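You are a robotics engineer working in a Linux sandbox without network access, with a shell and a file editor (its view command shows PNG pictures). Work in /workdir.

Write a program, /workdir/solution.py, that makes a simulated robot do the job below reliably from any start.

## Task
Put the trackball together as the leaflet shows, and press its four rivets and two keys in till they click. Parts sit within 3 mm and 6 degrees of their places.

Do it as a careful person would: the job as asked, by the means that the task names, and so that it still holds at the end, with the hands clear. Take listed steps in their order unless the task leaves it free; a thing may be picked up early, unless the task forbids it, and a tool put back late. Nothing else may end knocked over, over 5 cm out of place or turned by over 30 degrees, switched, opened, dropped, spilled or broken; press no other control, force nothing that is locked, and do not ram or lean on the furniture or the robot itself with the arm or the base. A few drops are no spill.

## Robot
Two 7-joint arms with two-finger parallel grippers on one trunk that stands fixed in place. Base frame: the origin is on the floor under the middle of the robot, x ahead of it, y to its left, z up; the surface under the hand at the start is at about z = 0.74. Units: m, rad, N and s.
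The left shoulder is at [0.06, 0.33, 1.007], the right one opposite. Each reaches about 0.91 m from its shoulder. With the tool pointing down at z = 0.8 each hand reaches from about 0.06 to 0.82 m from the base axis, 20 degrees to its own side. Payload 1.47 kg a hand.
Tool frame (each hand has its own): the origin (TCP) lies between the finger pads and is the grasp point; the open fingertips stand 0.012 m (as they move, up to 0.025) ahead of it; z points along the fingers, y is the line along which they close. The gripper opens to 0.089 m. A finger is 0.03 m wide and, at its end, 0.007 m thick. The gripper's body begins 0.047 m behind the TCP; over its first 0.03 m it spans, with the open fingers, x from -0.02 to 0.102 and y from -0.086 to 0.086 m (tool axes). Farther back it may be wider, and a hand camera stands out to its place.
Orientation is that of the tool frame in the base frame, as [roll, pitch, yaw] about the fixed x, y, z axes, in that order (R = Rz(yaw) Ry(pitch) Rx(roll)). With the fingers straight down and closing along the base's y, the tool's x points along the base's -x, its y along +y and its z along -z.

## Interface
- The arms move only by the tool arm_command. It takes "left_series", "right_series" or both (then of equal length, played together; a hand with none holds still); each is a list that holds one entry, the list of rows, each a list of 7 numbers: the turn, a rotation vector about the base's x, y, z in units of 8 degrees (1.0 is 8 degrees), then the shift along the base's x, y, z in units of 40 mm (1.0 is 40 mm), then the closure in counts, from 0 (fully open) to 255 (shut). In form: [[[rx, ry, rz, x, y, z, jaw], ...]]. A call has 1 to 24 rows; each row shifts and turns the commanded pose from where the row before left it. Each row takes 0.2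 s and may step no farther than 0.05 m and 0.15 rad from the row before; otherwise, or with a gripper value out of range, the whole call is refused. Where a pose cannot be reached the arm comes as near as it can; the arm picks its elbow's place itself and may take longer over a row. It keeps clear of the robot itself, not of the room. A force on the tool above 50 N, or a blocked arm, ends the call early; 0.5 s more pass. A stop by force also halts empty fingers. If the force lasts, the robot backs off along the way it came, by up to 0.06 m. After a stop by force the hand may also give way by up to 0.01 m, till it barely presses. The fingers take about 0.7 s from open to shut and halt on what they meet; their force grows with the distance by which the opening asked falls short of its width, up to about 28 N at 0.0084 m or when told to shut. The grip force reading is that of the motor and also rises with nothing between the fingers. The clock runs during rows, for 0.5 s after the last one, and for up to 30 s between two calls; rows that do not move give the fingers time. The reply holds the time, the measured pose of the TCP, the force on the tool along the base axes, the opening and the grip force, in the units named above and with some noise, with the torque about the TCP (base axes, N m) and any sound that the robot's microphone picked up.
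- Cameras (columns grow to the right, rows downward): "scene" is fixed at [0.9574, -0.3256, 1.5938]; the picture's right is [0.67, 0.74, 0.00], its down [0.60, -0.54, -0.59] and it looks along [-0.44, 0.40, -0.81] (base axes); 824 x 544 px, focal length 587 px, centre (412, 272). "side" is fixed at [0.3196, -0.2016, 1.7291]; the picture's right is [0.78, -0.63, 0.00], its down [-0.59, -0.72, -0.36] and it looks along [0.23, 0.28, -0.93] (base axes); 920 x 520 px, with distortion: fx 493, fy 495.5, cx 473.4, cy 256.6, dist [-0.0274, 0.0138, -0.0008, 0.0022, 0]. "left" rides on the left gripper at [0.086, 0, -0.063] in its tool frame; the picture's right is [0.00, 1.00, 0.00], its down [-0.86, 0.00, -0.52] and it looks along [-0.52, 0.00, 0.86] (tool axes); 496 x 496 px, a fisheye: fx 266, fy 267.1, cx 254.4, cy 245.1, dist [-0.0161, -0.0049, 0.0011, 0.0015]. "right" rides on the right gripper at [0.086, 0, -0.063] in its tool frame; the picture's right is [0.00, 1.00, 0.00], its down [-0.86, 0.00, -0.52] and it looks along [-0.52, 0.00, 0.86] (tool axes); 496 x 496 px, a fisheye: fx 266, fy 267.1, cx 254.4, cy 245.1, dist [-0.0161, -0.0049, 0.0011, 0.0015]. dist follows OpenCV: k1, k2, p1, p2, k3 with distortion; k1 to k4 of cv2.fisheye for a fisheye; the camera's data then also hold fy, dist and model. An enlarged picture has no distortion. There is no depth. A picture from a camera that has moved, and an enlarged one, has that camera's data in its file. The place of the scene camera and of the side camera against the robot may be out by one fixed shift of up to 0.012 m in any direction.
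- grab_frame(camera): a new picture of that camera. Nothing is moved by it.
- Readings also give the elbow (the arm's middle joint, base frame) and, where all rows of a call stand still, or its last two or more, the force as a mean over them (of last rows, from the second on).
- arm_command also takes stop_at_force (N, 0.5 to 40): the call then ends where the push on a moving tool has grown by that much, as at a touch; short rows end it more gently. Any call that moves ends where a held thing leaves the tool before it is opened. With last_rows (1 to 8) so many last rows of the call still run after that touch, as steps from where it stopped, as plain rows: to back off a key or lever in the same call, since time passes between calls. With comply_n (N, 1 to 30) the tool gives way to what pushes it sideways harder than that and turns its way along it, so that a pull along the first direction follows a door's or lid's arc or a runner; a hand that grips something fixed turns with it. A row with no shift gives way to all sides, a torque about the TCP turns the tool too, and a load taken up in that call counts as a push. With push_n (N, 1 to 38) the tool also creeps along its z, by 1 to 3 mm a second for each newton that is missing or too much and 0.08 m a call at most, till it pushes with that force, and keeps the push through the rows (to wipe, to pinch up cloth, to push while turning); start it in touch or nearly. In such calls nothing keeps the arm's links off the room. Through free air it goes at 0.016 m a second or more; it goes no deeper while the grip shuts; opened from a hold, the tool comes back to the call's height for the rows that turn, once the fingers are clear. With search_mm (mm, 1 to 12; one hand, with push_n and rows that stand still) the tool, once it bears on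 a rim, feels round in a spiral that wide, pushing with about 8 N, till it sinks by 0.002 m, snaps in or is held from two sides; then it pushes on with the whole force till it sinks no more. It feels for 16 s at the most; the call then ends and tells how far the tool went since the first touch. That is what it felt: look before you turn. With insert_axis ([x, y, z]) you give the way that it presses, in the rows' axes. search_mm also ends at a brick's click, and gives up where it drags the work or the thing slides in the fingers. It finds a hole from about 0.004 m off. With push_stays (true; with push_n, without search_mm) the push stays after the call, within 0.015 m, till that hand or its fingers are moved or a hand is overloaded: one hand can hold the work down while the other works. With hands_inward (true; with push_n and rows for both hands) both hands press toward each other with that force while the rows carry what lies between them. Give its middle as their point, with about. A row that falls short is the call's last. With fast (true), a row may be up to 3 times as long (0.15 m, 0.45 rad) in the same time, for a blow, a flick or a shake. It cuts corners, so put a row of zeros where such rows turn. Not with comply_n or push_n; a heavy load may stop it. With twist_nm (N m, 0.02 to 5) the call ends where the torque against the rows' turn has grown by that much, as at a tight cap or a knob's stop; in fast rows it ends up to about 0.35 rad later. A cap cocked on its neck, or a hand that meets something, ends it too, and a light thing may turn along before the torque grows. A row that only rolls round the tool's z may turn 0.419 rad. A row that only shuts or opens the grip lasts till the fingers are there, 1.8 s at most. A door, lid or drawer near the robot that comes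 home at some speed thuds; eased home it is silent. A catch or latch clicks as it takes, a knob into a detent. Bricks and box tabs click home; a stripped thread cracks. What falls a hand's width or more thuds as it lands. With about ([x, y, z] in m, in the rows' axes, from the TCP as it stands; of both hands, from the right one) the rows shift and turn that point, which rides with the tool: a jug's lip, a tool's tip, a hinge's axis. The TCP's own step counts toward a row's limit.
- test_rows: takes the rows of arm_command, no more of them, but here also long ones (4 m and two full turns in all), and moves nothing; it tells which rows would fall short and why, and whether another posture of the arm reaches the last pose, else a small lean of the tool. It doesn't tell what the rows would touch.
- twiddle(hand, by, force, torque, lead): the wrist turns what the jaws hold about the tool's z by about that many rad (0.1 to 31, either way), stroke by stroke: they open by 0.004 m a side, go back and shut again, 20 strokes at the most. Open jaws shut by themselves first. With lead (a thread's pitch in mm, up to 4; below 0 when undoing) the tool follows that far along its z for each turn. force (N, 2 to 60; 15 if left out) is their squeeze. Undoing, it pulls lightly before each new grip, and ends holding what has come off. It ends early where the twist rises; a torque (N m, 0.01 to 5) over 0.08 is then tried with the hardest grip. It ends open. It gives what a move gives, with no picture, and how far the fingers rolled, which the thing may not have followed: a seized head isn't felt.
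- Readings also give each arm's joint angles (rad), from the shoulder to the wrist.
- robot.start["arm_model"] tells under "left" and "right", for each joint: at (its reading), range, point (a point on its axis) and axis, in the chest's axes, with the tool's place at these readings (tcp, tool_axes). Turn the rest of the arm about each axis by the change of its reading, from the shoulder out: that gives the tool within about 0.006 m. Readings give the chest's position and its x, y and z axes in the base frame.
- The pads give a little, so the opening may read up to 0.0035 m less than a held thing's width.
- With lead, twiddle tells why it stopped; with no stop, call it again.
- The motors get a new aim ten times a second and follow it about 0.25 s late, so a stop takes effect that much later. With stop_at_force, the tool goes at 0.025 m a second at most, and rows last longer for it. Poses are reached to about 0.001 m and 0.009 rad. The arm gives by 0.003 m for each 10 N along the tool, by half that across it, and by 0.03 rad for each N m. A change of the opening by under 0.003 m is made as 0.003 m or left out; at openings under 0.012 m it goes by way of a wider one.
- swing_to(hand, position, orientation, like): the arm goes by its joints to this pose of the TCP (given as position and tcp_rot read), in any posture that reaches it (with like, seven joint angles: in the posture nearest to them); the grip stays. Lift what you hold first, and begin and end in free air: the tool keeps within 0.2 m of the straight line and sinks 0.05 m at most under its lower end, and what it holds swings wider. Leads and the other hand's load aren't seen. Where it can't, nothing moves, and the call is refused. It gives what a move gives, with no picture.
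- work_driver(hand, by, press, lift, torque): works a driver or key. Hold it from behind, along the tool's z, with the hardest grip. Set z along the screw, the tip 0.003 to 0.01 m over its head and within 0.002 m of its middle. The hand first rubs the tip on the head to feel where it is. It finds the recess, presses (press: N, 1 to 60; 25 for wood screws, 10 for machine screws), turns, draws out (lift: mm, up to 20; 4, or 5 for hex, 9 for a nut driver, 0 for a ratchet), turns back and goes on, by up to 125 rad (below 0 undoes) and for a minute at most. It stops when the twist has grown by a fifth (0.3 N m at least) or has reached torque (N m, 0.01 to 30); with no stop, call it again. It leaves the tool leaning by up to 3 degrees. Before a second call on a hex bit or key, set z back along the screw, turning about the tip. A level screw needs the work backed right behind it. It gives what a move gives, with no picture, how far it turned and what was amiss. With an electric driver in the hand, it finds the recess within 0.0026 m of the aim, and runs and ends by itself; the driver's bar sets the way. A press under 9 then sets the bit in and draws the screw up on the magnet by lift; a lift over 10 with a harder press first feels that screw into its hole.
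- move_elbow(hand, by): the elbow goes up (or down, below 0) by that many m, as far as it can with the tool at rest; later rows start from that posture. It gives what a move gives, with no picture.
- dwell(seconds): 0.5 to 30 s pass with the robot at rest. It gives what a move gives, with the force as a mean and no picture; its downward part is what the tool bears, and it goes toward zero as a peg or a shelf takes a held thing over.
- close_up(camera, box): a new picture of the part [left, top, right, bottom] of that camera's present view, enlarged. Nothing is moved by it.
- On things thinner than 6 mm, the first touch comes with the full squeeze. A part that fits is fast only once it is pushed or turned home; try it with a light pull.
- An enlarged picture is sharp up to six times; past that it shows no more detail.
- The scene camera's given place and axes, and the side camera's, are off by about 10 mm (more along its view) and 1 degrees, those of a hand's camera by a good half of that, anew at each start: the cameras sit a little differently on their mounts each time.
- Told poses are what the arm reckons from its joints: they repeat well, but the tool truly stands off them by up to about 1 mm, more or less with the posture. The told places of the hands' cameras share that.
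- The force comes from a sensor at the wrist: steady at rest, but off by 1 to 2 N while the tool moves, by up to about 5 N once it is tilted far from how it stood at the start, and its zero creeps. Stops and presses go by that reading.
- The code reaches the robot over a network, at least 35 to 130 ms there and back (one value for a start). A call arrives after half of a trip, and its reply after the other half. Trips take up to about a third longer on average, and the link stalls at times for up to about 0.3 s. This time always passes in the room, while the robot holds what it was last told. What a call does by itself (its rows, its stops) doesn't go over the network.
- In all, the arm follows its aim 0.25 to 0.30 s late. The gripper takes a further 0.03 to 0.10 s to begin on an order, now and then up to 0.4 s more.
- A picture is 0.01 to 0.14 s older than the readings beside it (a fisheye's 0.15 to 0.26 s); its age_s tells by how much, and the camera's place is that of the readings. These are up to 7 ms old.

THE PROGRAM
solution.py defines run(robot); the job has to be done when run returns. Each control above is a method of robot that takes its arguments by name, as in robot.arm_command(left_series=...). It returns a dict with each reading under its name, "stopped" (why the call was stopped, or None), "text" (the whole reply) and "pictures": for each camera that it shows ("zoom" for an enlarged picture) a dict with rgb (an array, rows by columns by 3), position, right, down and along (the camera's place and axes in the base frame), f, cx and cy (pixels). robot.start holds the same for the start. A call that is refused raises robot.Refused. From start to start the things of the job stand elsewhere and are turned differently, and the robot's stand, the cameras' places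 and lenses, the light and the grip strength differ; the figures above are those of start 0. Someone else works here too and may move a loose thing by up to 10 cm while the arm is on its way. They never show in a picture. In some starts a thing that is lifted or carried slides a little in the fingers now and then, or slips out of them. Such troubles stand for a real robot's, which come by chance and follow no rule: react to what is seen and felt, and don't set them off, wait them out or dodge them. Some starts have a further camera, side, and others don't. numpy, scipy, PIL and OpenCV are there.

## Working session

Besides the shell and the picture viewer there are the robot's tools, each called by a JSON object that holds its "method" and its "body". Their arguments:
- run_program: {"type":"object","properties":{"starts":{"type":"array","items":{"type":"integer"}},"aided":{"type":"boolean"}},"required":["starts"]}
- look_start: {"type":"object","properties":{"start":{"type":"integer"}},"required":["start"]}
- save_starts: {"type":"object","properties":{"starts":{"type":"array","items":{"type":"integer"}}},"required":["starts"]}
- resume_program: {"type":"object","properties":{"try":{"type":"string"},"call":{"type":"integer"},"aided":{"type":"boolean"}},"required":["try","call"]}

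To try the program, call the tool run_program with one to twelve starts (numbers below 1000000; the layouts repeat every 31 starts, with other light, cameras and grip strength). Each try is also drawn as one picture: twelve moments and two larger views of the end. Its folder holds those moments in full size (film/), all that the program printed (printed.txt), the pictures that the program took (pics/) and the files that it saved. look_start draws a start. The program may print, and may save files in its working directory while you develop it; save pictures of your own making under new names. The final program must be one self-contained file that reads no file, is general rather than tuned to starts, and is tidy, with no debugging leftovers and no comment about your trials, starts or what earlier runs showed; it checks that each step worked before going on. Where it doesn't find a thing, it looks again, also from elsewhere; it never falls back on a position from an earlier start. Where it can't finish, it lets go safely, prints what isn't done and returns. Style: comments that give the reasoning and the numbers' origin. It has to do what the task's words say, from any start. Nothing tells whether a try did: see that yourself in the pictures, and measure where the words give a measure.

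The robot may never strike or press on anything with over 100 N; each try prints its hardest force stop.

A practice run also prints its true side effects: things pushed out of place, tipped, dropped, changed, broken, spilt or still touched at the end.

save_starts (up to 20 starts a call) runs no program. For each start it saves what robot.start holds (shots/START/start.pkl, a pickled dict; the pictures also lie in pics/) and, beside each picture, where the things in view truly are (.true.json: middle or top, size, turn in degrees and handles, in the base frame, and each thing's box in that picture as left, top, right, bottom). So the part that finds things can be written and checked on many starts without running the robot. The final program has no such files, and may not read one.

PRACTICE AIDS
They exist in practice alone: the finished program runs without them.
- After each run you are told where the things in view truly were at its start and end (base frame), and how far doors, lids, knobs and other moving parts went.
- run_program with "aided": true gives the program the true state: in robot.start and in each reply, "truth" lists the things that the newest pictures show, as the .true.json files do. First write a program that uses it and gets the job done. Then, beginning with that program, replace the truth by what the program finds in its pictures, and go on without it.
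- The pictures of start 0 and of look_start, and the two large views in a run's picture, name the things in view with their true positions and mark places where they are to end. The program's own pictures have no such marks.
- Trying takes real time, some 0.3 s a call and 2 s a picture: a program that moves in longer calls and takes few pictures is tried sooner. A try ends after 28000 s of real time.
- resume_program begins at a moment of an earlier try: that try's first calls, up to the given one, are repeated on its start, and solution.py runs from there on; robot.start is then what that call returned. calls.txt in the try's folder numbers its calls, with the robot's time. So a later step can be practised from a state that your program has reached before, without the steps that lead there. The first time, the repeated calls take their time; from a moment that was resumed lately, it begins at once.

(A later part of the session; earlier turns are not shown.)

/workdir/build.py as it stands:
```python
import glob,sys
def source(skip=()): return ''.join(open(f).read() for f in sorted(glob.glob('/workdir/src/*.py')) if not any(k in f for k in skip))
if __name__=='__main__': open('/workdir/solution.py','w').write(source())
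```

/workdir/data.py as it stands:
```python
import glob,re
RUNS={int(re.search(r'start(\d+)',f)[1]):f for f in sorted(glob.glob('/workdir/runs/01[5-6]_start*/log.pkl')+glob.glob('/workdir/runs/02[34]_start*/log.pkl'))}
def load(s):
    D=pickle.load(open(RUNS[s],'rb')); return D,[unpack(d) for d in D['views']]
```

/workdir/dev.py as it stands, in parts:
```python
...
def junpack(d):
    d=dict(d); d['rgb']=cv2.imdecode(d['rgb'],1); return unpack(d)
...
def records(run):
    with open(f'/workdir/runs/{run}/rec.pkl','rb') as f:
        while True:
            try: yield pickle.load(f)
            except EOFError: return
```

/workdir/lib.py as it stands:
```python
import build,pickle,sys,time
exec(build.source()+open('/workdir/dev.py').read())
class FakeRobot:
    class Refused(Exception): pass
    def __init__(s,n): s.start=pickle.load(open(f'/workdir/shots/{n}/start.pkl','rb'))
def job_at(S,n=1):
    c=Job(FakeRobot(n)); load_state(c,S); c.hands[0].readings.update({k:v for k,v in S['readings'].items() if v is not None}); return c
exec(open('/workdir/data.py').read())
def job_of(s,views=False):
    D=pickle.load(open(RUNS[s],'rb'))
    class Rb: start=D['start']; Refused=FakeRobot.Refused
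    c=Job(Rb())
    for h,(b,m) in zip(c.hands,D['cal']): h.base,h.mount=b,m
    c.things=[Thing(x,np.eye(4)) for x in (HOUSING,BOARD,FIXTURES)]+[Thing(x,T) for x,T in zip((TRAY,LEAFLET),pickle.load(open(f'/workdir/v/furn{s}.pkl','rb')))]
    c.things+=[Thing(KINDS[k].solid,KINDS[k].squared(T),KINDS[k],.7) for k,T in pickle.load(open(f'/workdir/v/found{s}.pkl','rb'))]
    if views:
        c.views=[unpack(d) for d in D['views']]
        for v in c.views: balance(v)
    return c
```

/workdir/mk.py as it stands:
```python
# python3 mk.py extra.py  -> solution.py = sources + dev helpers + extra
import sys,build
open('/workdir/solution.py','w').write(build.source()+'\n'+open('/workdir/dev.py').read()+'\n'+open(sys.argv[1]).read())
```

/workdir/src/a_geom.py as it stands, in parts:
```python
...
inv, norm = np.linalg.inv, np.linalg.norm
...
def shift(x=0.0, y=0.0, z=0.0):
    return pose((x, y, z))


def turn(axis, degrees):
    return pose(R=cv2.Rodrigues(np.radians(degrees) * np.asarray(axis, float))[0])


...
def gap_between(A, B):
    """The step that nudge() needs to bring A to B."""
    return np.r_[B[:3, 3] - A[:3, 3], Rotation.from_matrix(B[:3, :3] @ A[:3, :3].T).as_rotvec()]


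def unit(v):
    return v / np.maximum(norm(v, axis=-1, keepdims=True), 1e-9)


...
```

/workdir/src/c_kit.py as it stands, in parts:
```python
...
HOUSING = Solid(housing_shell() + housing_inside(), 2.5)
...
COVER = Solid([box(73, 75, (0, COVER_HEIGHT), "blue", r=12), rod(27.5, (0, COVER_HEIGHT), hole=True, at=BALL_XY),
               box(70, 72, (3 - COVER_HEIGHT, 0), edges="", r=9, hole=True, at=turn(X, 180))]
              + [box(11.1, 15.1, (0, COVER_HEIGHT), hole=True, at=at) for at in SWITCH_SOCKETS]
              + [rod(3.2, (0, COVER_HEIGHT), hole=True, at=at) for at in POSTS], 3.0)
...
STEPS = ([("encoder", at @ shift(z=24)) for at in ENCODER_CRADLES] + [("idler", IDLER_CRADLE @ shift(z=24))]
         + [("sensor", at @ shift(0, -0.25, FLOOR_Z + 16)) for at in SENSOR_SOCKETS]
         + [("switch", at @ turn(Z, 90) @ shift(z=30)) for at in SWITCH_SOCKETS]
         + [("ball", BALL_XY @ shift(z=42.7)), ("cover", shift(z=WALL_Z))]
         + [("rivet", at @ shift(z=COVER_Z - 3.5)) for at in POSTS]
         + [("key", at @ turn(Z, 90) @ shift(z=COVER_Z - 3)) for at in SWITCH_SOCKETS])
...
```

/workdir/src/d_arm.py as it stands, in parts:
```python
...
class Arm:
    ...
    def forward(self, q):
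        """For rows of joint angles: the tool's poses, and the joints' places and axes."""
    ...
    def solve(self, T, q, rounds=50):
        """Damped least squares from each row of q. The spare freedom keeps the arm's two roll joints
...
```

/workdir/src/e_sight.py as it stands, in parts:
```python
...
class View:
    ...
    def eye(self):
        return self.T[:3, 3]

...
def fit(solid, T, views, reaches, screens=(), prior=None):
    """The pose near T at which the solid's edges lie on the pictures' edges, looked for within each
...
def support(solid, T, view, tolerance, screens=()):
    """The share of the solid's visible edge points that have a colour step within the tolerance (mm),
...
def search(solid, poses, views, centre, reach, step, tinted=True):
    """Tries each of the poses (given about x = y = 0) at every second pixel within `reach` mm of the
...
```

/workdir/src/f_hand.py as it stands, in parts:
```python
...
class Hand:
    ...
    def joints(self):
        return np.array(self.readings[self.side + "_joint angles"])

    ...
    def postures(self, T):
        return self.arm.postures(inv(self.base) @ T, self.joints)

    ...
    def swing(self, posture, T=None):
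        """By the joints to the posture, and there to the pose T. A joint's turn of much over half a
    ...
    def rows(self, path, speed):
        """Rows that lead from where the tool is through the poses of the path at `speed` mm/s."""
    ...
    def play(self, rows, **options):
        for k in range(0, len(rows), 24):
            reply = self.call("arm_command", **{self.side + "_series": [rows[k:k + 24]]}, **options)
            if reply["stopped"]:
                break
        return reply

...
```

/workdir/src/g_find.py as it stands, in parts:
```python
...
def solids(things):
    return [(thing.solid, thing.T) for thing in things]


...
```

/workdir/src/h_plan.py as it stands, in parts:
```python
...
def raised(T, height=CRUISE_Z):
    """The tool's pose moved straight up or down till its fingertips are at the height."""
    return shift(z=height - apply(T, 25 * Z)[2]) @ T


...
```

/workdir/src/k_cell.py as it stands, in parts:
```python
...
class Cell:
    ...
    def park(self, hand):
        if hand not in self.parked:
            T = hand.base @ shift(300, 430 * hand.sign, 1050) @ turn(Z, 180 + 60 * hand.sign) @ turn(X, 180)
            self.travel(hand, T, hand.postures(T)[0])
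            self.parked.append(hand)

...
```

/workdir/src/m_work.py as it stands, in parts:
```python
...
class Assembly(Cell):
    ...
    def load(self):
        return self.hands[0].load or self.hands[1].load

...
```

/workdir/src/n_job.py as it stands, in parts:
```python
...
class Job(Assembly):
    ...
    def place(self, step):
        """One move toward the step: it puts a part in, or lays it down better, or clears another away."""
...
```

```bash
cd /workdir && cat > t19.py <<'EOF'
from lib import *
for s in map(int,sys.argv[1:]):
    print('start',s); T0=np.eye(4); last=None
    for r in records(f'026_start{s}'):
        if r['tag']!='audit': continue
        c=job_at(r['pre']); views=[junpack(v) for v in r['views']]
        cov=[p for p in c.placed.values() if p.solid is COVER]
        if cov: break
        # undo the register
        h=min(c.hands,key=lambda h:norm((h.base@views[0].told@h.mount)[:3,3]-views[0].eye))
        for v in views: v.T=h.base@v.told@h.mount
        scr=solids(t for t in c.things if t.kind and t.seat is not None)
        T=fit(HOUSING,T0,views,(6,5,4,3,2.5,2,1.5,1,.7,.5),scr)
        g=gap_between(np.eye(4),T)*[1,1,1,57.3,57.3,57.3]
        print('  call',r['call'],h.side,'placed',sorted(c.placed),g.round(1),round(np.mean([support(HOUSING,T,v,.5,scr)[0] for v in views]),2)); T0=T
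EOF
(python3 t19.py 31 32 33 34 35 36 > v/a.txt &  python3 t19.py 37 38 39 40 41 42 > v/b.txt; wait); cat v/a.txt v/b.txt | sed 's/placed \[.*, \([0-9]*\)\] \[/upto \1 [/'
```

```text
start 31
  call 108 right placed [0] [ 1.6  0.1  0.5 -0.  -0.1 -0. ] 0.65
  call 139 left upto 1 [ 0.4  0.2  0.  -0.  -0.1  0. ] 0.8
  call 170 right upto 2 [ 1.5  0.4  0.4 -0.1 -0.   0. ] 0.58
  call 200 left upto 3 [ 0.5  0.2  0.1  0.  -0.   0.1] 0.76
  call 371 left upto 4 [ 0.4  0.3  0.2  0.1 -0.   0.1] 0.8
  call 402 right upto 5 [ 1.4 -0.1  0.1 -0.3 -0.1  0. ] 0.65
  call 434 left upto 6 [ 0.3  0.4 -0.1  0.1 -0.   0.1] 0.8
  call 463 left upto 7 [ 0.5  0.4  0.2  0.  -0.1  0.1] 0.79
start 32
  call 110 left placed [0] [-0.4  0.2 -0.1 -0.   0.1 -0. ] 0.8
  call 139 left upto 1 [-0.4  0.2 -0.  -0.1 -0.1 -0. ] 0.81
  call 168 left upto 2 [-0.4  0.2  0.1  0.  -0.   0. ] 0.81
  call 236 left upto 3 [-0.4  0.1  0.1 -0.1  0.1 -0. ] 0.78
  call 502 left upto 4 [-0.5  0.3  0.  -0.1 -0.1 -0. ] 0.8
  call 533 left upto 5 [-0.5  0.1  0.1 -0.1 -0.1 -0. ] 0.81
start 33
  call 109 left placed [0] [ 0.1 -0.   0.2  0.1 -0.   0. ] 0.75
  call 140 right upto 1 [ 0.4 -0.5 -0.  -0.   0.1 -0. ] 0.8
  call 169 right upto 2 [ 0.3 -0.4 -0.   0.1  0.1  0. ] 0.82
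  call 200 left upto 3 [ 0.   0.1  0.1  0.1 -0.1  0. ] 0.78
  call 231 left upto 4 [ 0.1 -0.   0.3  0.1 -0.1  0. ] 0.79
  call 263 right upto 5 [ 0.4 -0.3 -0.1  0.1  0.   0. ] 0.82
  call 294 left upto 6 [ 0.  -0.   0.2  0.1 -0.1  0. ] 0.79
  call 327 right upto 7 [ 0.2 -0.4  0.1  0.1  0.1  0. ] 0.83
start 34
  call 109 left placed [0] [-0.5  0.1 -0.3 -0.1 -0.  -0. ] 0.76
  call 139 left upto 1 [-0.5  0.1 -0.2 -0.  -0.1 -0. ] 0.76
  call 169 left upto 2 [-0.6  0.  -0.3  0.  -0.1 -0. ] 0.75
  call 199 left upto 3 [-0.6 -0.1 -0.4 -0.  -0.   0. ] 0.73
  call 230 left upto 4 [-0.7  0.  -0.5 -0.   0.   0. ] 0.71
  call 261 left upto 5 [-0.3  0.  -0.3  0.  -0.   0. ] 0.77
  call 292 left upto 6 [-0.6 -0.  -0.4 -0.   0.   0. ] 0.73
  call 322 left upto 7 [-0.5 -0.  -0.6 -0.1 -0.   0. ] 0.8
start 35
  call 108 left placed [0] [-0.6  0.  -0.2  0.1  0.   0.1] 0.78
  call 161 left upto 1 [-0.6 -0.1 -0.2  0.  -0.   0. ] 0.8
  call 238 right upto 2 [-0.  -0.1  0.1  0.3 -0.1 -0.1] 0.69
  call 270 left upto 3 [-0.6 -0.1 -0.1 -0.  -0.   0.1] 0.8
  call 303 left upto 4 [-1.4 -0.1 -0.2 -0.  -0.1  0.5] 0.78
  call 337 left upto 5 [-1.8  0.1 -0.1  0.  -0.   0.3] 0.81
  call 531 right upto 6 [-1.   0.  -0.3  0.1 -0.2  0.2] 0.71
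  call 569 right upto 7 [-1.   0.1 -0.3  0.1 -0.   0.2] 0.77
start 36
  call 109 left placed [0] [-0.2  0.  -0.3 -0.  -0.1  0. ] 0.77
  call 141 left upto 1 [-0.3  0.1 -0.2 -0.  -0.  -0. ] 0.75
  call 189 left upto 2 [-0.2  0.  -0.3  0.1 -0.1  0. ] 0.76
  call 218 left upto 3 [-0.2  0.  -0.3  0.1 -0.   0. ] 0.77
  call 249 left upto 4 [-1.1 -0.1 -0.4  0.  -0.1  0.3] 0.77
  call 280 left upto 5 [-1.   0.1 -0.1 -0.  -0.   0.3] 0.76
  call 314 left upto 6 [-1.  -0.  -0.2  0.  -0.1  0.3] 0.75
  call 346 left upto 7 [-1.1  0.1 -0.2  0.1 -0.   0.3] 0.79
start 37
  call 107 left placed [0] [-0.7 -0.2 -0.3  0.1 -0.1 -0. ] 0.77
  call 139 left upto 1 [-0.6 -0.1 -0.1  0.2 -0.1 -0. ] 0.74
  call 195 right upto 2 [ 0.6 -0.   0.3  0.1  0.   0. ] 0.62
  call 291 left upto 3 [-0.3 -0.3 -0.4  0.1 -0.1 -0. ] 0.74
  call 321 left upto 4 [-0.4 -0.  -0.   0.  -0.  -0. ] 0.76
  call 352 left upto 5 [-2.6 -0.2 -0.1  0.1 -0.  -0.9] 0.75
  call 382 left upto 6 [-2.3 -0.2  0.1  0.  -0.  -0.8] 0.76
  call 421 left upto 7 [-2.5 -0.3 -0.1  0.  -0.1 -0.8] 0.78
start 38
  call 107 right placed [0] [ 0.3 -0.4 -0.2  0.1  0.1  0. ] 0.78
  call 139 left upto 1 [ 0.9  0.1  0.1  0.  -0.1  0.1] 0.67
  call 217 right upto 2 [ 0.3 -0.5 -0.2  0.   0.  -0.1] 0.79
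  call 247 right upto 3 [ 0.2 -0.5 -0.1  0.   0.  -0.1] 0.8
  call 279 left upto 4 [ 0.4 -0.3  0.6 -0.  -0.1 -0.1] 0.63
  call 310 left upto 5 [ 0.7 -0.1  0.1 -0.2 -0.1 -0. ] 0.64
  call 378 left upto 6 [ 0.2 -0.3  0.4  0.   0.  -0.1] 0.64
  call 408 left upto 7 [ 0.8 -0.4  0.3 -0.1 -0.1 -0.1] 0.62
start 39
  call 107 left placed [0] [-0.2 -0.   0.1 -0.  -0.   0. ] 0.83
  call 136 left upto 1 [-0.4 -0.   0.   0.  -0.   0. ] 0.83
  call 180 right upto 1 [ 0.9 -0.1  0.7  0.1 -0.  -0.1] 0.65
  call 212 left upto 2 [-0.2 -0.1 -0.1 -0.1 -0.   0. ] 0.83
  call 242 left upto 3 [-0.3 -0.2  0.1  0.1  0.   0. ] 0.83
  call 351 right upto 4 [ 0.8 -0.1  0.3  0.  -0.  -0. ] 0.67
  call 384 left upto 5 [-0.3  0.1 -0.2  0.  -0.1 -0. ] 0.84
  call 414 left upto 6 [-0.3 -0.1 -0.   0.  -0.   0. ] 0.83
  call 444 right upto 7 [ 0.9 -0.1  0.2  0.1 -0.  -0. ] 0.7
start 40
  call 111 left placed [0] [ 0.4 -0.2  0.6 -0.  -0.1  0.1] 0.77
  call 141 left upto 1 [ 0.7 -0.3  0.3 -0.  -0.1  0. ] 0.74
  call 171 left upto 2 [ 0.4 -0.1  0.3  0.  -0.1  0. ] 0.79
  call 218 left upto 3 [ 0.4 -0.2  0.4 -0.1 -0.   0. ] 0.8
  call 248 left upto 4 [ 0.3 -0.2  0.4 -0.   0.   0.1] 0.79
  call 279 left upto 5 [ 0.5 -0.3  0.5  0.  -0.1  0. ] 0.77
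  call 317 left upto 6 [0.5 0.  0.3 0.2 0.  0. ] 0.76
  call 416 right upto 6 [ 0.5  0.   0.2  0.1 -0.  -0.1] 0.59
  call 449 left upto 7 [ 0.3  0.   0.3  0.  -0.1 -0. ] 0.81
start 41
  call 107 right placed [0] [ 0.8 -0.2  0.   0.1 -0.  -0.1] 0.71
  call 138 left upto 1 [ 0.   0.1  0.3  0.1 -0.1  0. ] 0.77
  call 169 right upto 2 [ 0.7 -0.2 -0.1  0.  -0.1 -0.1] 0.72
  call 201 left upto 3 [ 0.2 -0.1  0.3  0.  -0.1  0. ] 0.75
  call 233 right upto 4 [ 0.7 -0.2 -0.1  0.1  0.  -0.1] 0.75
  call 328 left upto 5 [ 0.2  0.   0.2  0.1 -0.   0.1] 0.78
  call 373 right upto 5 [ 0.6 -0.1  0.   0.1  0.1 -0.1] 0.72
  call 404 left upto 6 [-0.  -0.   0.1  0.  -0.1  0. ] 0.75
  call 436 right upto 7 [ 0.6 -0.3  0.  -0.1  0.2 -0.3] 0.7
start 42
  call 107 left placed [0] [0.1 0.  0.1 0.  0.  0.1] 0.79
  call 141 left upto 1 [ 0.2  0.2  0.2  0.1 -0.   0.1] 0.8
  call 266 left upto 2 [ 0.2  0.1 -0.  -0.1 -0.1  0.1] 0.78
  call 297 right upto 3 [ 0.4 -0.5  0.1 -0.   0.1 -0.1] 0.74
  call 328 right upto 4 [ 0.5 -0.5 -0.  -0.1  0.  -0.1] 0.75
  call 360 left upto 5 [ 0.2  0.1  0.2  0.  -0.  -0.1] 0.81
  call 391 left upto 6 [ 0.4  0.1  0.  -0.  -0.1 -0. ] 0.77
  call 420 left upto 7 [ 0.1  0.2  0.1 -0.1 -0.  -0.1] 0.79
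```

```bash
cd /workdir && sed -n '/call 270/,/call 337/p' runs/026_start35/printed.txt | cut -c1-190; echo; sed -n '/call 218/,/call 249/p' runs/026_start36/printed.txt | cut -c1-190; echo;  sed -n '/call 321/,/call 352/p' runs/026_start37/printed.txt | cut -c1-190; echo; grep -h -B1 -A1 "search" runs/026_start3[1-9]/printed.txt | grep -c search; echo; sed -n '/== 8 cover/,$p' runs/026_start34/printed.txt | head -70 | cut -c1-190
```

```text
== 4 sensor t 432 call 270 cpu 67 MB 469
  took sensor [-196.9, 153.7, -2.6] left 22.0 gap 22.1 lean 14 cost 1.9 match 0.91 of 0.76 off [0.1, -0.0, -0.2] pic 15 
  held [0.2, -0.4, 0.8, -0.2, -1.0, -0.1] 0.8 pic 16
    [289] 4.0 FORCE tip [-15.8, 39.9, 36.5] gap 22.1
    [290] search  tip [-17.9, 39.7, 30.5] gap 22.1
  feel True off [-1.5, 0.4, -2.9] part at [-17.4, 42.7, 21.8] lean 61
  audit 0:0.79/0.2,-0.2,1 1:0.79/0.2,0.0,1 2:0.78/0.1,-0.1,1 3:0.76/0.8,-0.5,1 4:0.76/0.7,-0.2,1 pic 17
== 5 switch t 510 call 303 cpu 72 MB 469
  took switch [151.1, 264.0, 0.3] left 12 gap 11.9 lean 15 cost 3.1 match 0.84 of 0.74 off [-0.2, -0.0, -0.5] pic 18 
    REFUSED the left hand's swing_to was refused: it found no way there; nothing moved
  held [-0.7, 0.2, 1.5, 0.1, 0.4, -0.1] 0.69 pic 19
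    [324] 4.0 FORCE tip [-52.4, -25.8, 39.0] gap 11.9
    [325] search it sank and bears again, or is held from two sides; the commanded pose tip [-54.2, -26.6, 33.2] gap 11.9
  feel True off [-1.8, -0.7, -0.9] part at [-53.4, -31.3, 28.9] lean 16
  audit 0:0.77/0.3,-0.2,1 1:0.79/0.3,0.0,0 2:0.77/0.2,-0.2,2 3:0.76/0.7,-0.5,1 4:0.77/0.7,-0.3,1 5:0.76/0.5,-0.3,1 pic 20
== 6 switch t 578 call 337 cpu 78 MB 469

== 4 sensor t 310 call 218 cpu 63 MB 497
  took sensor [137.7, 246.1, 6.7] left 22.0 gap 22.0 lean 30 cost 2.8 match 0.83 of 0.71 off [0.4, -0.4, -0.1] pic 13 
  held [-0.6, 0.4, -0.2, -0.1, -0.4, -0.0] 0.89 pic 14
    [235] 4.0 FORCE tip [-15.5, 39.8, 34.7] gap 22.0
    [236] search  tip [-16.8, 39.4, 29.4] gap 22.0
  feel True off [-1.9, -0.1, -1.1] part at [-16.6, 42.1, 23.0] lean 30
  audit 0:0.75/0.6,-0.1,1 1:0.75/0.4,0.0,2 2:0.75/0.6,-0.5,1 3:0.73/0.2,-0.3,1 4:0.73/0.3,-0.7,3 pic 15
== 5 switch t 374 call 249 cpu 67 MB 497

== 5 switch t 532 call 321 cpu 86 MB 472
  took switch [-139.4, 2.2, 10.2] left 12 gap 12.0 lean 1 cost 1.7 match 0.86 of 0.66 off [-1.7, -0.4, -0.4] pic 21 
  held [-0.5, 0.5, -0.1, 0.0, -1.2, -0.0] 0.69 pic 22
    [339] 4.0 FORCE tip [-52.5, -24.0, 34.0] gap 12.0
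    [340] search  tip [-54.3, -23.0, 28.5] gap 12.0
  feel True off [-1.8, 0.7, -0.4] part at [-53.9, -29.8, 29.5] lean 1
  audit 0:0.77/0.2,-0.2,1 1:0.76/0.2,-0.0,0 2:0.77/0.6,-0.4,1 3:0.73/0.3,-0.6,1 4:0.73/0.7,-0.4,1 5:0.74/0.9,0.2,2 pic 23
== 6 switch t 597 call 352 cpu 92 MB 472

66

== 8 cover t 509 call 322 cpu 77 MB 481
  took cover [37.0, -256.3, 16.9] left 29.8 gap 28.8 lean 30 cost 4.8 match 0.66 of 0.89 off [-0.9, 0.6, -0.8] pic 24 
  held [-1.2, 0.1, -0.2, 0.9, -0.4, 0.3] 0.56 pic 25
  feel True off [0.5, 0.5, -0.1] part at [0.3, 0.1, 23.9] lean 30
  audit 8:0.88/0.4,-0.1,0 pic 26
== 9 rivet t 564 call 355 cpu 79 MB 481
  took rivet [-124.8, -112.1, 6.9] right 14.0 gap 13.7 lean 59 cost 6.1 match 0.88 of 0.82 off [0.0, 1.1, 0.2] pic 27 
    REFUSED the right hand's swing_to was refused: it found no way there; nothing moved
  held [-0.1, -1.4, 0.1, -0.0, 0.3, 0.0] 0.88 pic 28
  feel True off [-0.1, 0.7, 0.1] part at [-60.3, -62.7, 59.2] lean 30
  audit 8:0.88/0.9,0.2,0 9:0.86/0.5,1.4,2 pic 29
== 10 rivet t 631 call 388 cpu 96 MB 481
  took rivet [-131.1, -272.2, 7.3] left 14.0 gap 13.7 lean 60 cost 6.4 match 0.9 of 0.84 off [-1.5, 0.8, -0.8] pic 30 
  held [-1.8, 0.7, -0.5, 0.1, -1.8, -0.1] 0.86 pic 31
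    [407] 4.0 FORCE tip [-67.4, 68.3, 66.0] gap 13.7
    [408] search  tip [-73.2, 69.2, 55.2] gap 13.7
  feel True off [-6.0, 0.3, -4.7] part at [-65.7, 62.9, 54.3] lean 28
  audit 8:0.88/2.5,-0.2,2 9:0.86/0.5,0.8,0 10:0.85/0.4,0.8,0 pic 32
Step 11, put in the rivet: not in its place: cover.
  stock 4 gone [] new 
== 8 cover t 731 call 433 cpu 110 MB 481
  took cover [-2.3, 1.1, 40.3] left 29.8 gap 28.8 lean 20 cost 2.6 match 0.89 of 0.88 off [0.2, -0.0, 0.1] pic 33 
  held [0.5, 0.2, 0.2, -0.0, 0.0, -0.2] 0.78 pic 34
    [451] 4.0 FORCE tip [-44.8, 0.0, 84.9] gap 28.8
  feel False off [-0.2, 0.4, 35.0] part at [-0.6, -0.5, 58.8] lean 20
  held [-0.1, 0.5, -0.3, -0.6, 0.0, 0.3] 0.79 pic 35
    [458] 4.0 FORCE tip [-44.4, -0.8, 85.1] gap 28.8
  feel False off [-0.6, 0.0, 34.3] part at [-1.5, 0.1, 58.5] lean 20
  held [0.7, 0.2, 0.1, -0.4, 0.3, 0.1] 0.79 pic 36
    [465] 4.0 FORCE tip [-43.3, -0.5, 84.8] gap 28.8
  feel False off [0.7, -0.3, 35.0] part at [0.1, -0.2, 58.9] lean 20
  held [0.5, 0.5, 0.5, -0.5, 0.6, 0.1] 0.79 pic 37
    [472] 4.0 FORCE tip [-44.0, -0.2, 84.3] gap 28.8
  feel False off [-0.5, 0.2, 34.9] part at [-1.5, 0.4, 58.3] lean 21
Step 9, put in the cover: the cover would not go in as it was held.
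    [478] 4.0 FORCE tip [-47.0, 0.0, 59.5] gap 28.8
  laid down [-2.2, 1.1, 23.8] lean 20 
  stock 4 gone ['rivet', 'rivet'] new riv[-43,-118,7]0.61/89 riv[49,-99,7]0.50/92
  stock 8 gone [] new cov[-3,2,40]0.86/0
== 8 cover t 871 call 561 cpu 148 MB 481
  took cover [-2.8, 1.7, 40.4] left 29.8 gap 28.8 lean 20 cost 2.7 match 0.92 of 0.86 off [-0.5, 0.4, -0.1] pic 38 
  held [-0.3, -0.5, -0.0, 0.3, -0.2, 0.1] 0.86 pic 39
    [584] 4.0 FORCE tip [-44.6, -0.6, 85.2] gap 28.8
  feel False off [-1.0, 0.3, 34.5] part at [-1.1, 0.5, 58.4] lean 20
  held [0.1, -0.1, 0.3, 0.3, -0.2, 0.1] 0.87 pic 40
    [593] 4.0 FORCE tip [-44.1, -1.2, 85.3] gap 28.8
  feel False off [-0.7, 0.0, 34.6] part at [-0.9, 0.2, 58.5] lean 21
  held [-0.4, -0.3, -0.2, 0.2, -0.1, 0.0] 0.85 pic 41
    [602] 4.0 FORCE tip [-44.6, -0.5, 85.4] gap 28.8
  feel False off [-0.4, 0.1, 35.4] part at [-0.5, -0.1, 59.4] lean 21
  held [0.3, -0.1, 0.3, -0.0, -0.3, 0.0] 0.86 pic 42
    [611] 4.0 FORCE tip [-44.7, -0.1, 85.2] gap 28.8
  feel False off [-0.1, 0.8, 34.1] part at [-0.2, 0.7, 58.0] lean 21
Step 9, put in the cover: the cover would not go in as it was held.
    [617] 4.0 FORCE tip [-47.0, 0.1, 58.2] gap 28.8
  laid down [-2.8, 1.7, 23.9] lean 20 
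  stock 4 gone [] new 
  stock 8 gone ['rivet'] new riv[50,-99,7]0.76/91
== 8 cover t 1022 call 700 cpu 184 MB 481
Step 9, put in the cover: no cover is to be seen.
  stock 4 gone ['rivet'] new cov[-3,1,40]0.86/0 riv[49,-99,7]0.80/91
== 8 cover t 1062 call 715 cpu 193 MB 481
  took cover [-3.5, 0.9, 40.3] left 29.8 gap 28.8 lean 20 cost 3.2 match 0.74 of 0.86 off [0.2, -0.4, -0.0] pic 43 
  held [-0.0, 0.5, 0.3, 0.3, -0.0, -0.1] 0.49 pic 44
    [733] 4.0 FORCE tip [-58.1, -1.1, 84.6] gap 28.8
  feel False off [-0.4, -0.5, 34.3] part at [-0.3, -0.8, 58.3] lean 20
  held [-0.0, -0.4, -0.1, -0.0, 0.2, -0.1] 0.49 pic 45
    [740] 4.0 FORCE tip [-57.7, -0.6, 85.6] gap 28.8
  feel False off [0.1, 0.4, 34.4] part at [0.1, 0.2, 58.4] lean 20
  held [0.2, 0.1, 0.3, 0.0, 0.2, 0.0] 0.49 pic 46
```

```bash
cd /workdir && sed -n '196,215p;296,320p' runs/026_start32/calls.txt | cut -c1-330; grep -h REFUSED runs/026_start*/printed.txt | sed 's/left\|right//' | sort | uniq -c
```

```text
196 291.7 s swing_to
197 293.5 s arm_command
198 297.0 s arm_command
199 298.1 s dwell
200 298.2 s close_up
201 299.3 s arm_command
202 302.1 s arm_command
203 303.2 s arm_command
204 304.4 s arm_command
205 306.2 s arm_command
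206 308.4 s swing_to
207 311.7 s swing_to
208 314.9 s swing_to
209 316.9 s swing_to
210 317.9 s arm_command
211 320.3 s arm_command
212 321.4 s dwell
213 321.5 s close_up
214 322.9 s arm_command
215 326.2 s arm_command
296 514.7 s swing_to
297 517.9 s swing_to
298 518.7 s arm_command
299 520.0 s arm_command
300 521.4 s arm_command
301 522.5 s dwell
302 522.5 s close_up
303 525.7 s arm_command
304 526.7 s arm_command
305 527.9 s arm_command
306 529.8 s arm_command
307 531.5 s swing_to
308 534.6 s swing_to
309 537.7 s swing_to
310 538.7 s arm_command
311 543.0 s arm_command
312 545.4 s arm_command
313 546.5 s arm_command
314 547.9 s arm_command
315 549.6 s arm_command
316 551.0 s swing_to
317 552.4 s dwell
318 552.5 s close_up
319 554.9 s swing_to
320 556.3 s dwell
    120     REFUSED the  hand's swing_to was refused: it found no way there; nothing moved
```

```bash
cd /workdir && cat > t20.py <<'EOF'
from lib import *
import re
out=[]
class Got(Exception): pass
for s in map(int,sys.argv[1:]):
    txt=open(f'runs/026_start{s}/printed.txt').read()
    blocks={int(re.search(r'call (\d+)',b).group(1)):b for b in txt.split('== ')[1:]}
    for r in records(f'026_start{s}'):
        if r['tag']!='step' or r['call'] not in blocks: continue
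        b=blocks[r['call']]
        if 'took' not in b: continue
        mid=re.split(r'\n  (?:held|laid|stock)|\nStep',b.split('took',1)[1])[0]
        n=mid.count('REFUSED'); n0=b.split('took',1)[0].count('REFUSED')
        if n==0 and n0==0 and r['call']%3: continue
        c=job_at(r['state'],s-31); H=[]
        c.pick=lambda part,hold: H.append(hold)
        def fin(hold,*a): H.append(hold); raise Got
        c.lay_down=fin; c.put_in=fin
        try: c.place(r['step'])
        except Got: pass
        except Trouble: continue
        if len(H)<2: continue
        h=H[0].hand
        q0=h.arm.solve(inv(h.base)@raised(H[0].tool),H[0].posture[None])[0][0]
        out.append(dict(s=s,call=r['call'],side=h.side,n=n,n0=n0,qs=h.joints,q0=q0,qa=H[0].posture,q1=H[1].posture,name=STEPS[r['step']][0]))
pickle.dump(out,open(f'v/swings{sys.argv[1]}.pkl','wb')); print(len(out))
EOF
ls shots | head -40 | tr '\n' ' '; (timeout 560 python3 t20.py 32 36 39 35 & timeout 560 python3 t20.py 41 42 37 38; wait)
```

```text
0 1 10 11 12 13 14 15 16 17 18 19 2 20 21 22 23 24 25 26 27 28 29 3 30 4 5 6 7 8 9 60
58
```

```bash
cd /workdir && cat > t21.py <<'EOF'
from lib import *
D=pickle.load(open('v/swings32.pkl','rb'))+pickle.load(open('v/swings41.pkl','rb'))
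c=Job(FakeRobot(1)); A={h.side:h.arm for h in c.hands}
print(A['left'].limits.T)
def metr(a,q0,q1):
    T,P,_=a.forward(np.linspace(q0,q1,40)); p=T[:,:3,3]; d=unit(p[-1]-p[0]); t=np.clip((p-p[0])@d,0,norm(p[-1]-p[0]))
    return norm(p-p[0]-t[:,None]*d,axis=1).max(), min(p[0,2],p[-1,2])-p[:,2].min()
seen=set()
for d in sorted(D,key=lambda d:-d['n']):
    a=A[d['side']]; key=tuple(d['q1'].round(1))
    if key in seen: continue
    seen.add(key)
    T=a.forward(d['q1'][None])[0][0]
    if d['n'] or np.random.rand()<.5: print(d['n'],d['n0'],d['s'],d['name'][:3],d['side'][0],d['q0'].round(1),d['q1'].round(1),'dev %3d sink %3d'%metr(a,d['q0'],d['q1']),'z',T[:3,2].round(1))
EOF
python3 t21.py | sed 's/  */ /g'
```

```text
[[-3.05 -2.02 -3.05 -0.05 -3.05 -1.66 -3.05]
 [ 3.05 2.06 3.05 3.16 3.05 3.11 3.05]]
2 0 32 sen l [0.4 0.1 0. 2.2 0.7 0.8 1.5] [ 1.1 0.2 0.1 2.7 1.1 -0.9 -0.3] dev 59 sink 40 z [ 0.8 -0.2 -0.5]
2 0 32 sen l [0.4 0.1 0. 2.2 0.7 0.8 1.5] [ 0.8 0.1 0.1 2.9 0.4 -0.9 -0.1] dev 62 sink 47 z [ 0.8 -0.4 -0.5]
2 0 32 swi r [0.6 0.1 0. 2.2 0.7 0.6 1.9] [ 0.9 0.6 0.2 1.9 1.4 -0.9 -0.7] dev 51 sink 0 z [ 0.9 0. -0.5]
2 0 32 swi r [0.6 0.1 0. 2.2 0.7 0.6 1.9] [ 0.9 0.6 0.1 1.9 1.4 -0.9 -0.7] dev 51 sink 0 z [ 0.9 0. -0.5]
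2 0 32 swi l [ 0.4 0.2 0. 2.7 -0.4 -0.8 0.1] [ 0.7 0.2 -0. 2.1 -0.6 0.5 -2. ] dev 40 sink 24 z [ 0.5 -0. -0.9]
2 0 32 swi l [ 0.3 0.2 0. 2.7 -0.6 -0.8 0.2] [ 0.7 0.2 -0.1 2.1 -0.6 0.5 -2. ] dev 34 sink 25 z [ 0.5 -0. -0.9]
2 0 36 riv r [ 0.8 0.3 -0.1 2.5 0.8 -0.7 -0.3] [0.3 0.4 0.1 1.9 0.3 0.4 2.5] dev 24 sink 12 z [ 0.4 0.4 -0.9]
2 0 36 riv l [ 0.8 1.1 0.5 1.2 1.3 -1.3 -1. ] [ 0.7 0.6 -0.1 1.4 -0.3 0.9 -2.1] dev 202 sink 0 z [ 0.3 0.1 -0.9]
2 0 36 riv r [ 0.8 0.2 -0.1 2.3 1.2 -0.5 -0.7] [0.2 0.4 0.3 1.9 0.8 0.4 1.8] dev 17 sink 12 z [ 0.3 0.6 -0.8]
2 0 36 riv r [ 0.8 0.3 -0.1 2.5 0.8 -0.7 -0.3] [0.3 0.4 0.2 1.8 0.5 0.6 2.1] dev 29 sink 21 z [ 0.2 0.4 -0.9]
2 0 39 sen r [ 1.1 0.3 -0.1 1.9 -0.6 1. -1.3] [ 1.1 0.5 0.4 2.2 1.6 -1.2 -0.5] dev 237 sink 22 z [ 0.9 0. -0.5]
2 0 35 swi l [0.1 0.2 0.1 2. 0.6 0.9 1.4] [ 0.9 0.2 0. 2.7 0.8 -0.9 -0.2] dev 67 sink 49 z [ 0.8 -0.2 -0.5]
2 0 41 swi l [ 1.1 0.3 0.1 2.4 1.5 -1. -0.5] [0.4 0.6 0.2 1.5 0.5 0.9 1.8] dev 85 sink 26 z [-0. -0.5 -0.9]
2 0 41 swi l [ 1.1 0.3 0.1 2.4 1.5 -1. -0.5] [0.4 0.6 0.2 1.4 0.5 0.9 1.8] dev 85 sink 24 z [-0. -0.5 -0.9]
2 0 41 riv r [-0.6 0.2 -0. 2.5 -1.4 -0.8 0.6] [ 0.7 0.5 -0.1 1.6 -0.3 1. -1.8] dev 156 sink 10 z [ 0.3 -0.2 -0.9]
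2 0 41 riv r [-0.6 0.1 -0. 2.5 -1.5 -0.7 0.7] [ 0.9 0.6 -0.2 1.5 -0.6 1.2 -1.3] dev 158 sink 18 z [ 0.5 -0.5 -0.8]
2 0 42 riv r [ 1. 0.2 0. 2.6 1.3 -0.9 -0.3] [ 0.9 0.4 -0.1 1.8 -0.6 0.9 -1.5] dev 135 sink 27 z [ 0.4 -0.2 -0.9]
2 0 42 riv r [ 0.9 0.1 0.1 2.5 1.6 -0.7 -0.8] [ 1. 0.4 -0.2 1.8 -0.8 0.9 -1.3] dev 141 sink 29 z [ 0.6 -0.3 -0.8]
2 0 42 riv r [ 0.4 -0.1 0. 2.4 -0.7 0.4 -2.1] [ 0.8 0.6 0.5 2.1 1.8 -1.4 -0.5] dev 204 sink 0 z [ 0.7 -0.4 -0.5]
2 0 42 riv r [ 0.4 -0.1 0. 2.4 -0.6 0.4 -2.1] [ 0.9 0. 0.1 2.9 0.8 -0.9 -0.1] dev 107 sink 11 z [ 0.8 0.2 -0.5]
2 0 38 riv l [ 0.9 0.5 -0.1 1.5 -0.2 1. 1. ] [ 0.1 0.8 0.2 1.6 -1.3 -0.4 -2.3] dev 62 sink 0 z [ 0.6 -0.6 -0.5]
1 0 32 sen l [ 0.5 0.8 -0.1 1.1 -0.1 1.1 -2.4] [0.4 0.9 0.1 0.9 0.2 1.2 2. ] dev 5 sink 4 z [ 0. -0.3 -1. ]
1 0 32 sen l [ 0.6 1. -0.1 0.8 -0.2 0.9 0.5] [0.1 0.4 0.2 1.8 0.9 0.9 1.3] dev 34 sink 18 z [ 0. -0.7 -0.7]
1 0 36 enc l [ 0.3 -0.1 0. 2.4 -0.3 0.5 -0.9] [0.1 0.8 0.2 1. 0.4 1.2 1.7] dev 20 sink 0 z [ 0. -0.5 -0.9]
1 0 36 swi l [ 0.2 0.8 -0.1 1.2 -0.2 0.6 -2.7] [0.1 0.6 0.2 1.4 0.5 1. 1.6] dev 19 sink 17 z [ 0. -0.5 -0.9]
1 0 35 swi l [ 0.2 1. -0. 0.7 -0.1 1.2 -2.8] [0.5 0.7 0.1 1.2 0.2 1.1 2.1] dev 23 sink 1 z [ 0. -0.3 -1. ]
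1 0 41 riv r [0.3 0.7 0.2 1.3 0.4 0.7 2.2] [ 0.5 0.8 -0. 1.1 -0.1 0.9 -2.9] dev 6 sink 4 z [ 0.3 0.1 -0.9]
1 0 41 riv l [0.4 0.6 0. 1.4 0.1 1. 2.7] [ 0.3 0.7 0.1 1.9 -0.2 -0.4 0.1] dev 38 sink 14 z [ 0.8 -0.4 -0.5]
1 0 42 enc l [ 0.3 1.1 -0.2 0.5 -0.1 1.4 -1.6] [0.6 0.8 0. 1. 0. 1.3 2.1] dev 18 sink 0 z [-0. -0. -1.]
1 0 37 enc l [ 0.2 1. -0.1 1.1 -0.1 0.3 0.1] [0.2 0.9 0.1 0.8 0.2 1.3 1.8] dev 17 sink 13 z [ 0. -0.3 -1. ]
1 0 37 riv r [-0.4 0.6 0.5 2.1 -0.6 -0.3 0.1] [0.3 0.9 0. 0.9 0.1 1. 2.7] dev 82 sink 20 z [ 0.2 0.2 -0.9]
0 0 32 sen r [ 0.4 0.9 -0. 1. -0.1 1.1 0.5] [ 0.5 0.6 -0. 1.4 -0.1 0.9 0.5] dev 2 sink 0 z [ 0.3 -0. -1. ]
0 0 32 swi l [ 0.3 1. 0.1 0.8 0.2 1.3 -0.9] [ 0.4 0.1 0.1 2. 0.3 0.9 -1.5] dev 29 sink 0 z [-0.1 -0.3 -1. ]
0 0 36 idl l [ 0.1 0.1 -0. 2. -0. 1. 0.3] [ 0.6 1. -0.1 0.6 -0.2 1.4 -1.8] dev 51 sink 0 z [ 0.2 0.2 -1. ]
0 0 36 sen l [ 0.8 0.6 -0.1 1.4 -0.5 1.2 1.9] [ 0.5 0.8 -0.1 1.1 -0.2 0.7 0.6] dev 15 sink 9 z [ 0.5 0. -0.9]
0 0 36 swi l [0.2 0.3 0. 1.8 0. 1.1 0. ] [ 0.5 0.9 -0. 0.9 0. 1.4 -1.1] dev 21 sink 0 z [-0. -0. -1.]
0 0 39 idl l [-0.1 0. 0. 2.1 0.1 1.3 0.2] [ 0.6 0.5 0. 1.4 -0. 1.2 -1.7] dev 46 sink 0 z [ 0. -0. -1.]
0 0 39 swi l [ 0.2 -0.3 0. 2.5 -0. 1. 0.2] [ 0.7 0.4 0. 1.6 -0. 1.1 -0.9] dev 40 sink 0 z [ 0. -0. -1.]
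0 0 39 riv r [-0.1 -0.2 -0.1 2.6 0.8 0.6 -1.1] [0.1 0.8 0.2 1.1 0.5 1.5 1.1] dev 42 sink 0 z [-0.3 0.6 -0.8]
0 0 35 enc l [ 0.2 0.5 -0. 1.6 -0.1 1.1 0.1] [0.3 0.8 0.2 1.2 0.4 1. 1.8] dev 11 sink 8 z [ 0. -0.5 -0.9]
0 0 35 enc l [ 0.2 0.5 -0. 1.5 -0.1 1.2 0.1] [0.4 0.8 0.1 1. 0.2 1.2 2. ] dev 12 sink 2 z [ 0. -0.3 -1. ]
0 0 35 idl l [ 0.2 0.3 0. 1.8 0. 1.1 -0.6] [ 0.4 0.3 0. 1.8 -0. 1. -2. ] dev 1 sink 0 z [ 0. -0. -1.]
0 0 35 sen l [ 0.5 -0.1 -0. 2.4 0.1 0.6 2.9] [-0. 0.7 0.4 1.5 1. 0.9 -2. ] dev 30 sink 16 z [ 0. -0.9 -0.5]
0 0 35 riv l [ 0.5 0.5 0.1 2.2 -0.7 -0.7 0.3] [ 0.5 0.4 -0. 1.6 0.1 0.9 2.8] dev 62 sink 15 z [ 0.1 -0.1 -1. ]
0 0 41 swi r [ 0.4 0.5 0. 1.5 0. 1.2 -1.1] [ 0.4 0.5 -0. 1.5 0. 1.2 -1.2] dev 0 sink 0 z [-0. -0. -1.]
0 0 41 riv r [-0.6 0.4 0.1 1.8 0.7 1.3 -2.1] [0.2 0.1 0.1 2.2 0.6 0.4 2.2] dev 29 sink 14 z [ 0.3 0.4 -0.9]
0 0 41 riv r [-0.7 0.3 0.1 2.1 1.1 1.2 -2.3] [ 0.8 0.5 -0.1 1.6 -0.5 0.9 -1.6] dev 58 sink 55 z [ 0.4 -0.3 -0.9]
0 0 41 riv r [-0. 0.6 0.1 1.3 0.2 1.3 1.3] [ 0.4 0.7 0.1 1.9 -0.2 -0.4 0.1] dev 76 sink 29 z [ 0.7 0.4 -0.5]
0 0 41 riv r [0.4 0.3 0.1 1.9 0.4 1. 1.6] [ 0.6 0.3 0. 1.8 -0. 1. -2.5] dev 4 sink 2 z [ 0. -0. -1.]
0 0 41 riv l [ 0.5 0.9 -0. 1. -0. 1. 0.2] [ 0.4 0.7 0. 1.4 0.1 0.5 -0.1] dev 4 sink 0 z [ 0.4 -0.2 -0.9]
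0 0 42 idl l [ 0.2 0.3 0. 1.7 0. 1.1 -2.9] [ 0.6 0.9 -0. 0.8 0. 1.4 1.4] dev 31 sink 0 z [-0. -0. -1.]
0 0 42 sen r [ 0.9 0.4 -0.1 1.7 -0.2 0.9 0.9] [ 0.4 0.5 0.1 1.5 0.2 1. -1.2] dev 6 sink 4 z [-0. 0.3 -1. ]
0 0 42 swi l [ 0.1 0.9 -0. 0.8 -0. 1.4 -0.8] [0.6 0.6 0. 1.4 0. 1.2 2.2] dev 31 sink 0 z [-0. -0. -1.]
0 0 37 idl r [ 0.6 0.4 0. 1.6 0. 1.1 -2.9] [ 0.5 0.8 0. 1. 0.1 1. -0.3] dev 7 sink 0 z [ 0.2 0.2 -1. ]
0 0 37 cov r [ 0.5 0.7 -0.1 1.2 -0.3 1.1 1.3] [ 0.6 0.7 -0.1 1.3 -0.2 0.9 0.7] dev 4 sink 1 z [ 0.3 -0. -0.9]
0 0 37 riv l [ 0.7 0.4 -0. 1.8 -0.2 0.9 -2.4] [ 0.3 0.7 -0. 1.8 0.1 -0.4 -0.1] dev 50 sink 10 z [ 0.8 -0.2 -0.5]
0 0 37 key r [ 0.1 0.2 -0. 2. -0.1 0.7 0.4] [ 0.5 0.9 0.1 0.9 0.2 1.2 -1.1] dev 45 sink 0 z [ 0. 0.3 -1. ]
0 0 38 swi l [ 0.3 0.2 -0. 1.9 -0. 1. -1.7] [ 0.6 1. -0. 0.7 -0. 1.5 2.2] dev 40 sink 0 z [-0. 0. -1.]
0 0 38 bal l [ 0.2 0.7 -0. 1.3 -0.1 0.6 0.2] [0.5 0.8 0. 1. 0.1 1. 2.9] dev 20 sink 1 z [ 0.2 -0.2 -1. ]
0 0 38 riv r [-0.1 0.6 -0. 1.3 -0. 1.5 -0.1] [ 0.7 0.6 -0.2 1.9 0.9 -0.5 -0.5] dev 64 sink 25 z [ 0.9 0. -0.5]
0 0 38 riv r [ 0.4 0.8 0. 1. 0.1 0.9 -0.4] [ 0.5 0.7 0. 1.4 0.1 0.5 -0.1] dev 2 sink 0 z [ 0.4 0.3 -0.9]
```

```bash
cd /workdir && cat > r5.py <<'EOF'
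def run(robot):
    c=Job(robot); H={h.side:h for h in c.hands}
    D=pickle.load(open('/workdir/v/swings32.pkl','rb'))+pickle.load(open('/workdir/v/swings41.pkl','rb'))
    log=open('log.txt','w'); seen=set()
    def P(*a): print(*a,file=log,flush=True)
    def byrows(h,q,test=False):
        n=int(np.abs(q-h.joints).max()/0.25)+1
        path=list(h.arm.forward(np.linspace(h.joints,q,n+1)[1:])[0]); rows=h.rows(path,240)
        if test: P('   test',len(rows),robot.test_rows(**{h.side+'_series':[rows[:24]]})['text'][:400].replace('\n',' | '))
        t=h.readings['time_s']; r=h.play(rows)
        P('   rows',len(rows),'s',round(h.readings['time_s']-t,1),r['stopped'],(gap_between(h.tool,path[-1])*[1,1,1,57,57,57]).round(1),h.joints.round(1))
    for h in c.hands: c.park(h)
    for side in ('left','right'):
        h=H[side]
        for d in D:
            key=tuple((d['q1']*2).round())+tuple((d['q0']*2).round())
            if d['side']!=side or not d['n'] or key in seen: continue
            seen.add(key)
            P(d['n'],d['s'],d['name'],side,d['q0'].round(1),d['q1'].round(1))
            byrows(h,d['q0'])
            try: h.swing(d['q1']); P('   swing OK',h.joints.round(1))
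            except Trouble as e:
                P('   ',e,h.joints.round(1)); byrows(h,d['q1'],True)
        T = shift(300, 430 * h.sign, 1050) @ turn(Z, 180 + 60 * h.sign) @ turn(X, 180)
        byrows(h,h.postures(T)[0])
EOF
python3 mk.py r5.py
```

```text
(no output)
```

{"method": "run_program", "body": {"starts": [32]}}

```text
start 32: the program ran to its end; ended at 350 s after 102 calls; force stops 1, the hardest at 59 N; side effects: none; picture: runs/027_start32/film.png
truly, at the start (base frame, m): encoder roller middle [0.475, 0.231, 0.76], turned 77.0 degrees; encoder roller middle [0.773, 0.248, 0.75], turned 98.0 degrees; idler roller middle [0.557, 0.091, 0.758], turned -6.0 degrees; optical sensor middle [0.733, 0.032, 0.766], turned 12.0 degrees; optical sensor middle [0.738, -0.046, 0.766], turned -91.0 degrees; click switch middle [0.722, -0.007, 0.76], turned -18.0 degrees; click switch middle [0.551, 0.299, 0.76], turned -150.0 degrees; yellow ball middle [0.499, -0.075, 0.779], turned -82.0 degrees; trackball cover middle [0.667, -0.317, 0.766], turned -56.0 degrees; push rivet middle [0.58, -0.177, 0.757], turned -120.0 degrees; push rivet middle [0.602, -0.124, 0.757], turned -11.0 degrees; push rivet middle [0.509, -0.144, 0.757], turned 113.0 degrees; push rivet middle [0.521, -0.359, 0.745], turned 81.0 degrees; click key middle [0.664, -0.146, 0.76], turned -121.0 degrees; click key middle [0.504, -0.282, 0.76], turned 141.0 degrees; trackball kit board middle [0.595, -0.01, 0.752], turned -90.0 degrees
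truly, at the end (base frame, m): encoder roller middle [0.475, 0.231, 0.761], turned 77.0 degrees; encoder roller middle [0.773, 0.248, 0.75], turned 98.0 degrees; idler roller middle [0.572, 0.098, 0.758], turned 39.0 degrees; optical sensor middle [0.776, 0.02, 0.747], turned 82.0 degrees; optical sensor middle [0.767, -0.048, 0.747], turned -57.0 degrees; click switch middle [0.775, -0.01, 0.746], turned -90.0 degrees; click switch middle [0.551, 0.299, 0.76], turned -150.0 degrees; yellow ball middle [0.474, -0.016, 0.779], turned 133.0 degrees; trackball cover middle [0.7, -0.226, 0.766], turned -58.0 degrees; push rivet middle [0.581, -0.178, 0.757], turned -47.0 degrees; push rivet middle [0.601, -0.125, 0.757], turned -103.0 degrees; push rivet middle [0.51, -0.143, 0.757], turned 37.0 degrees; push rivet middle [0.521, -0.359, 0.745], turned 81.0 degrees; click key middle [0.662, -0.139, 0.76], turned -129.0 degrees; click key middle [0.504, -0.282, 0.76], turned 141.0 degrees
```

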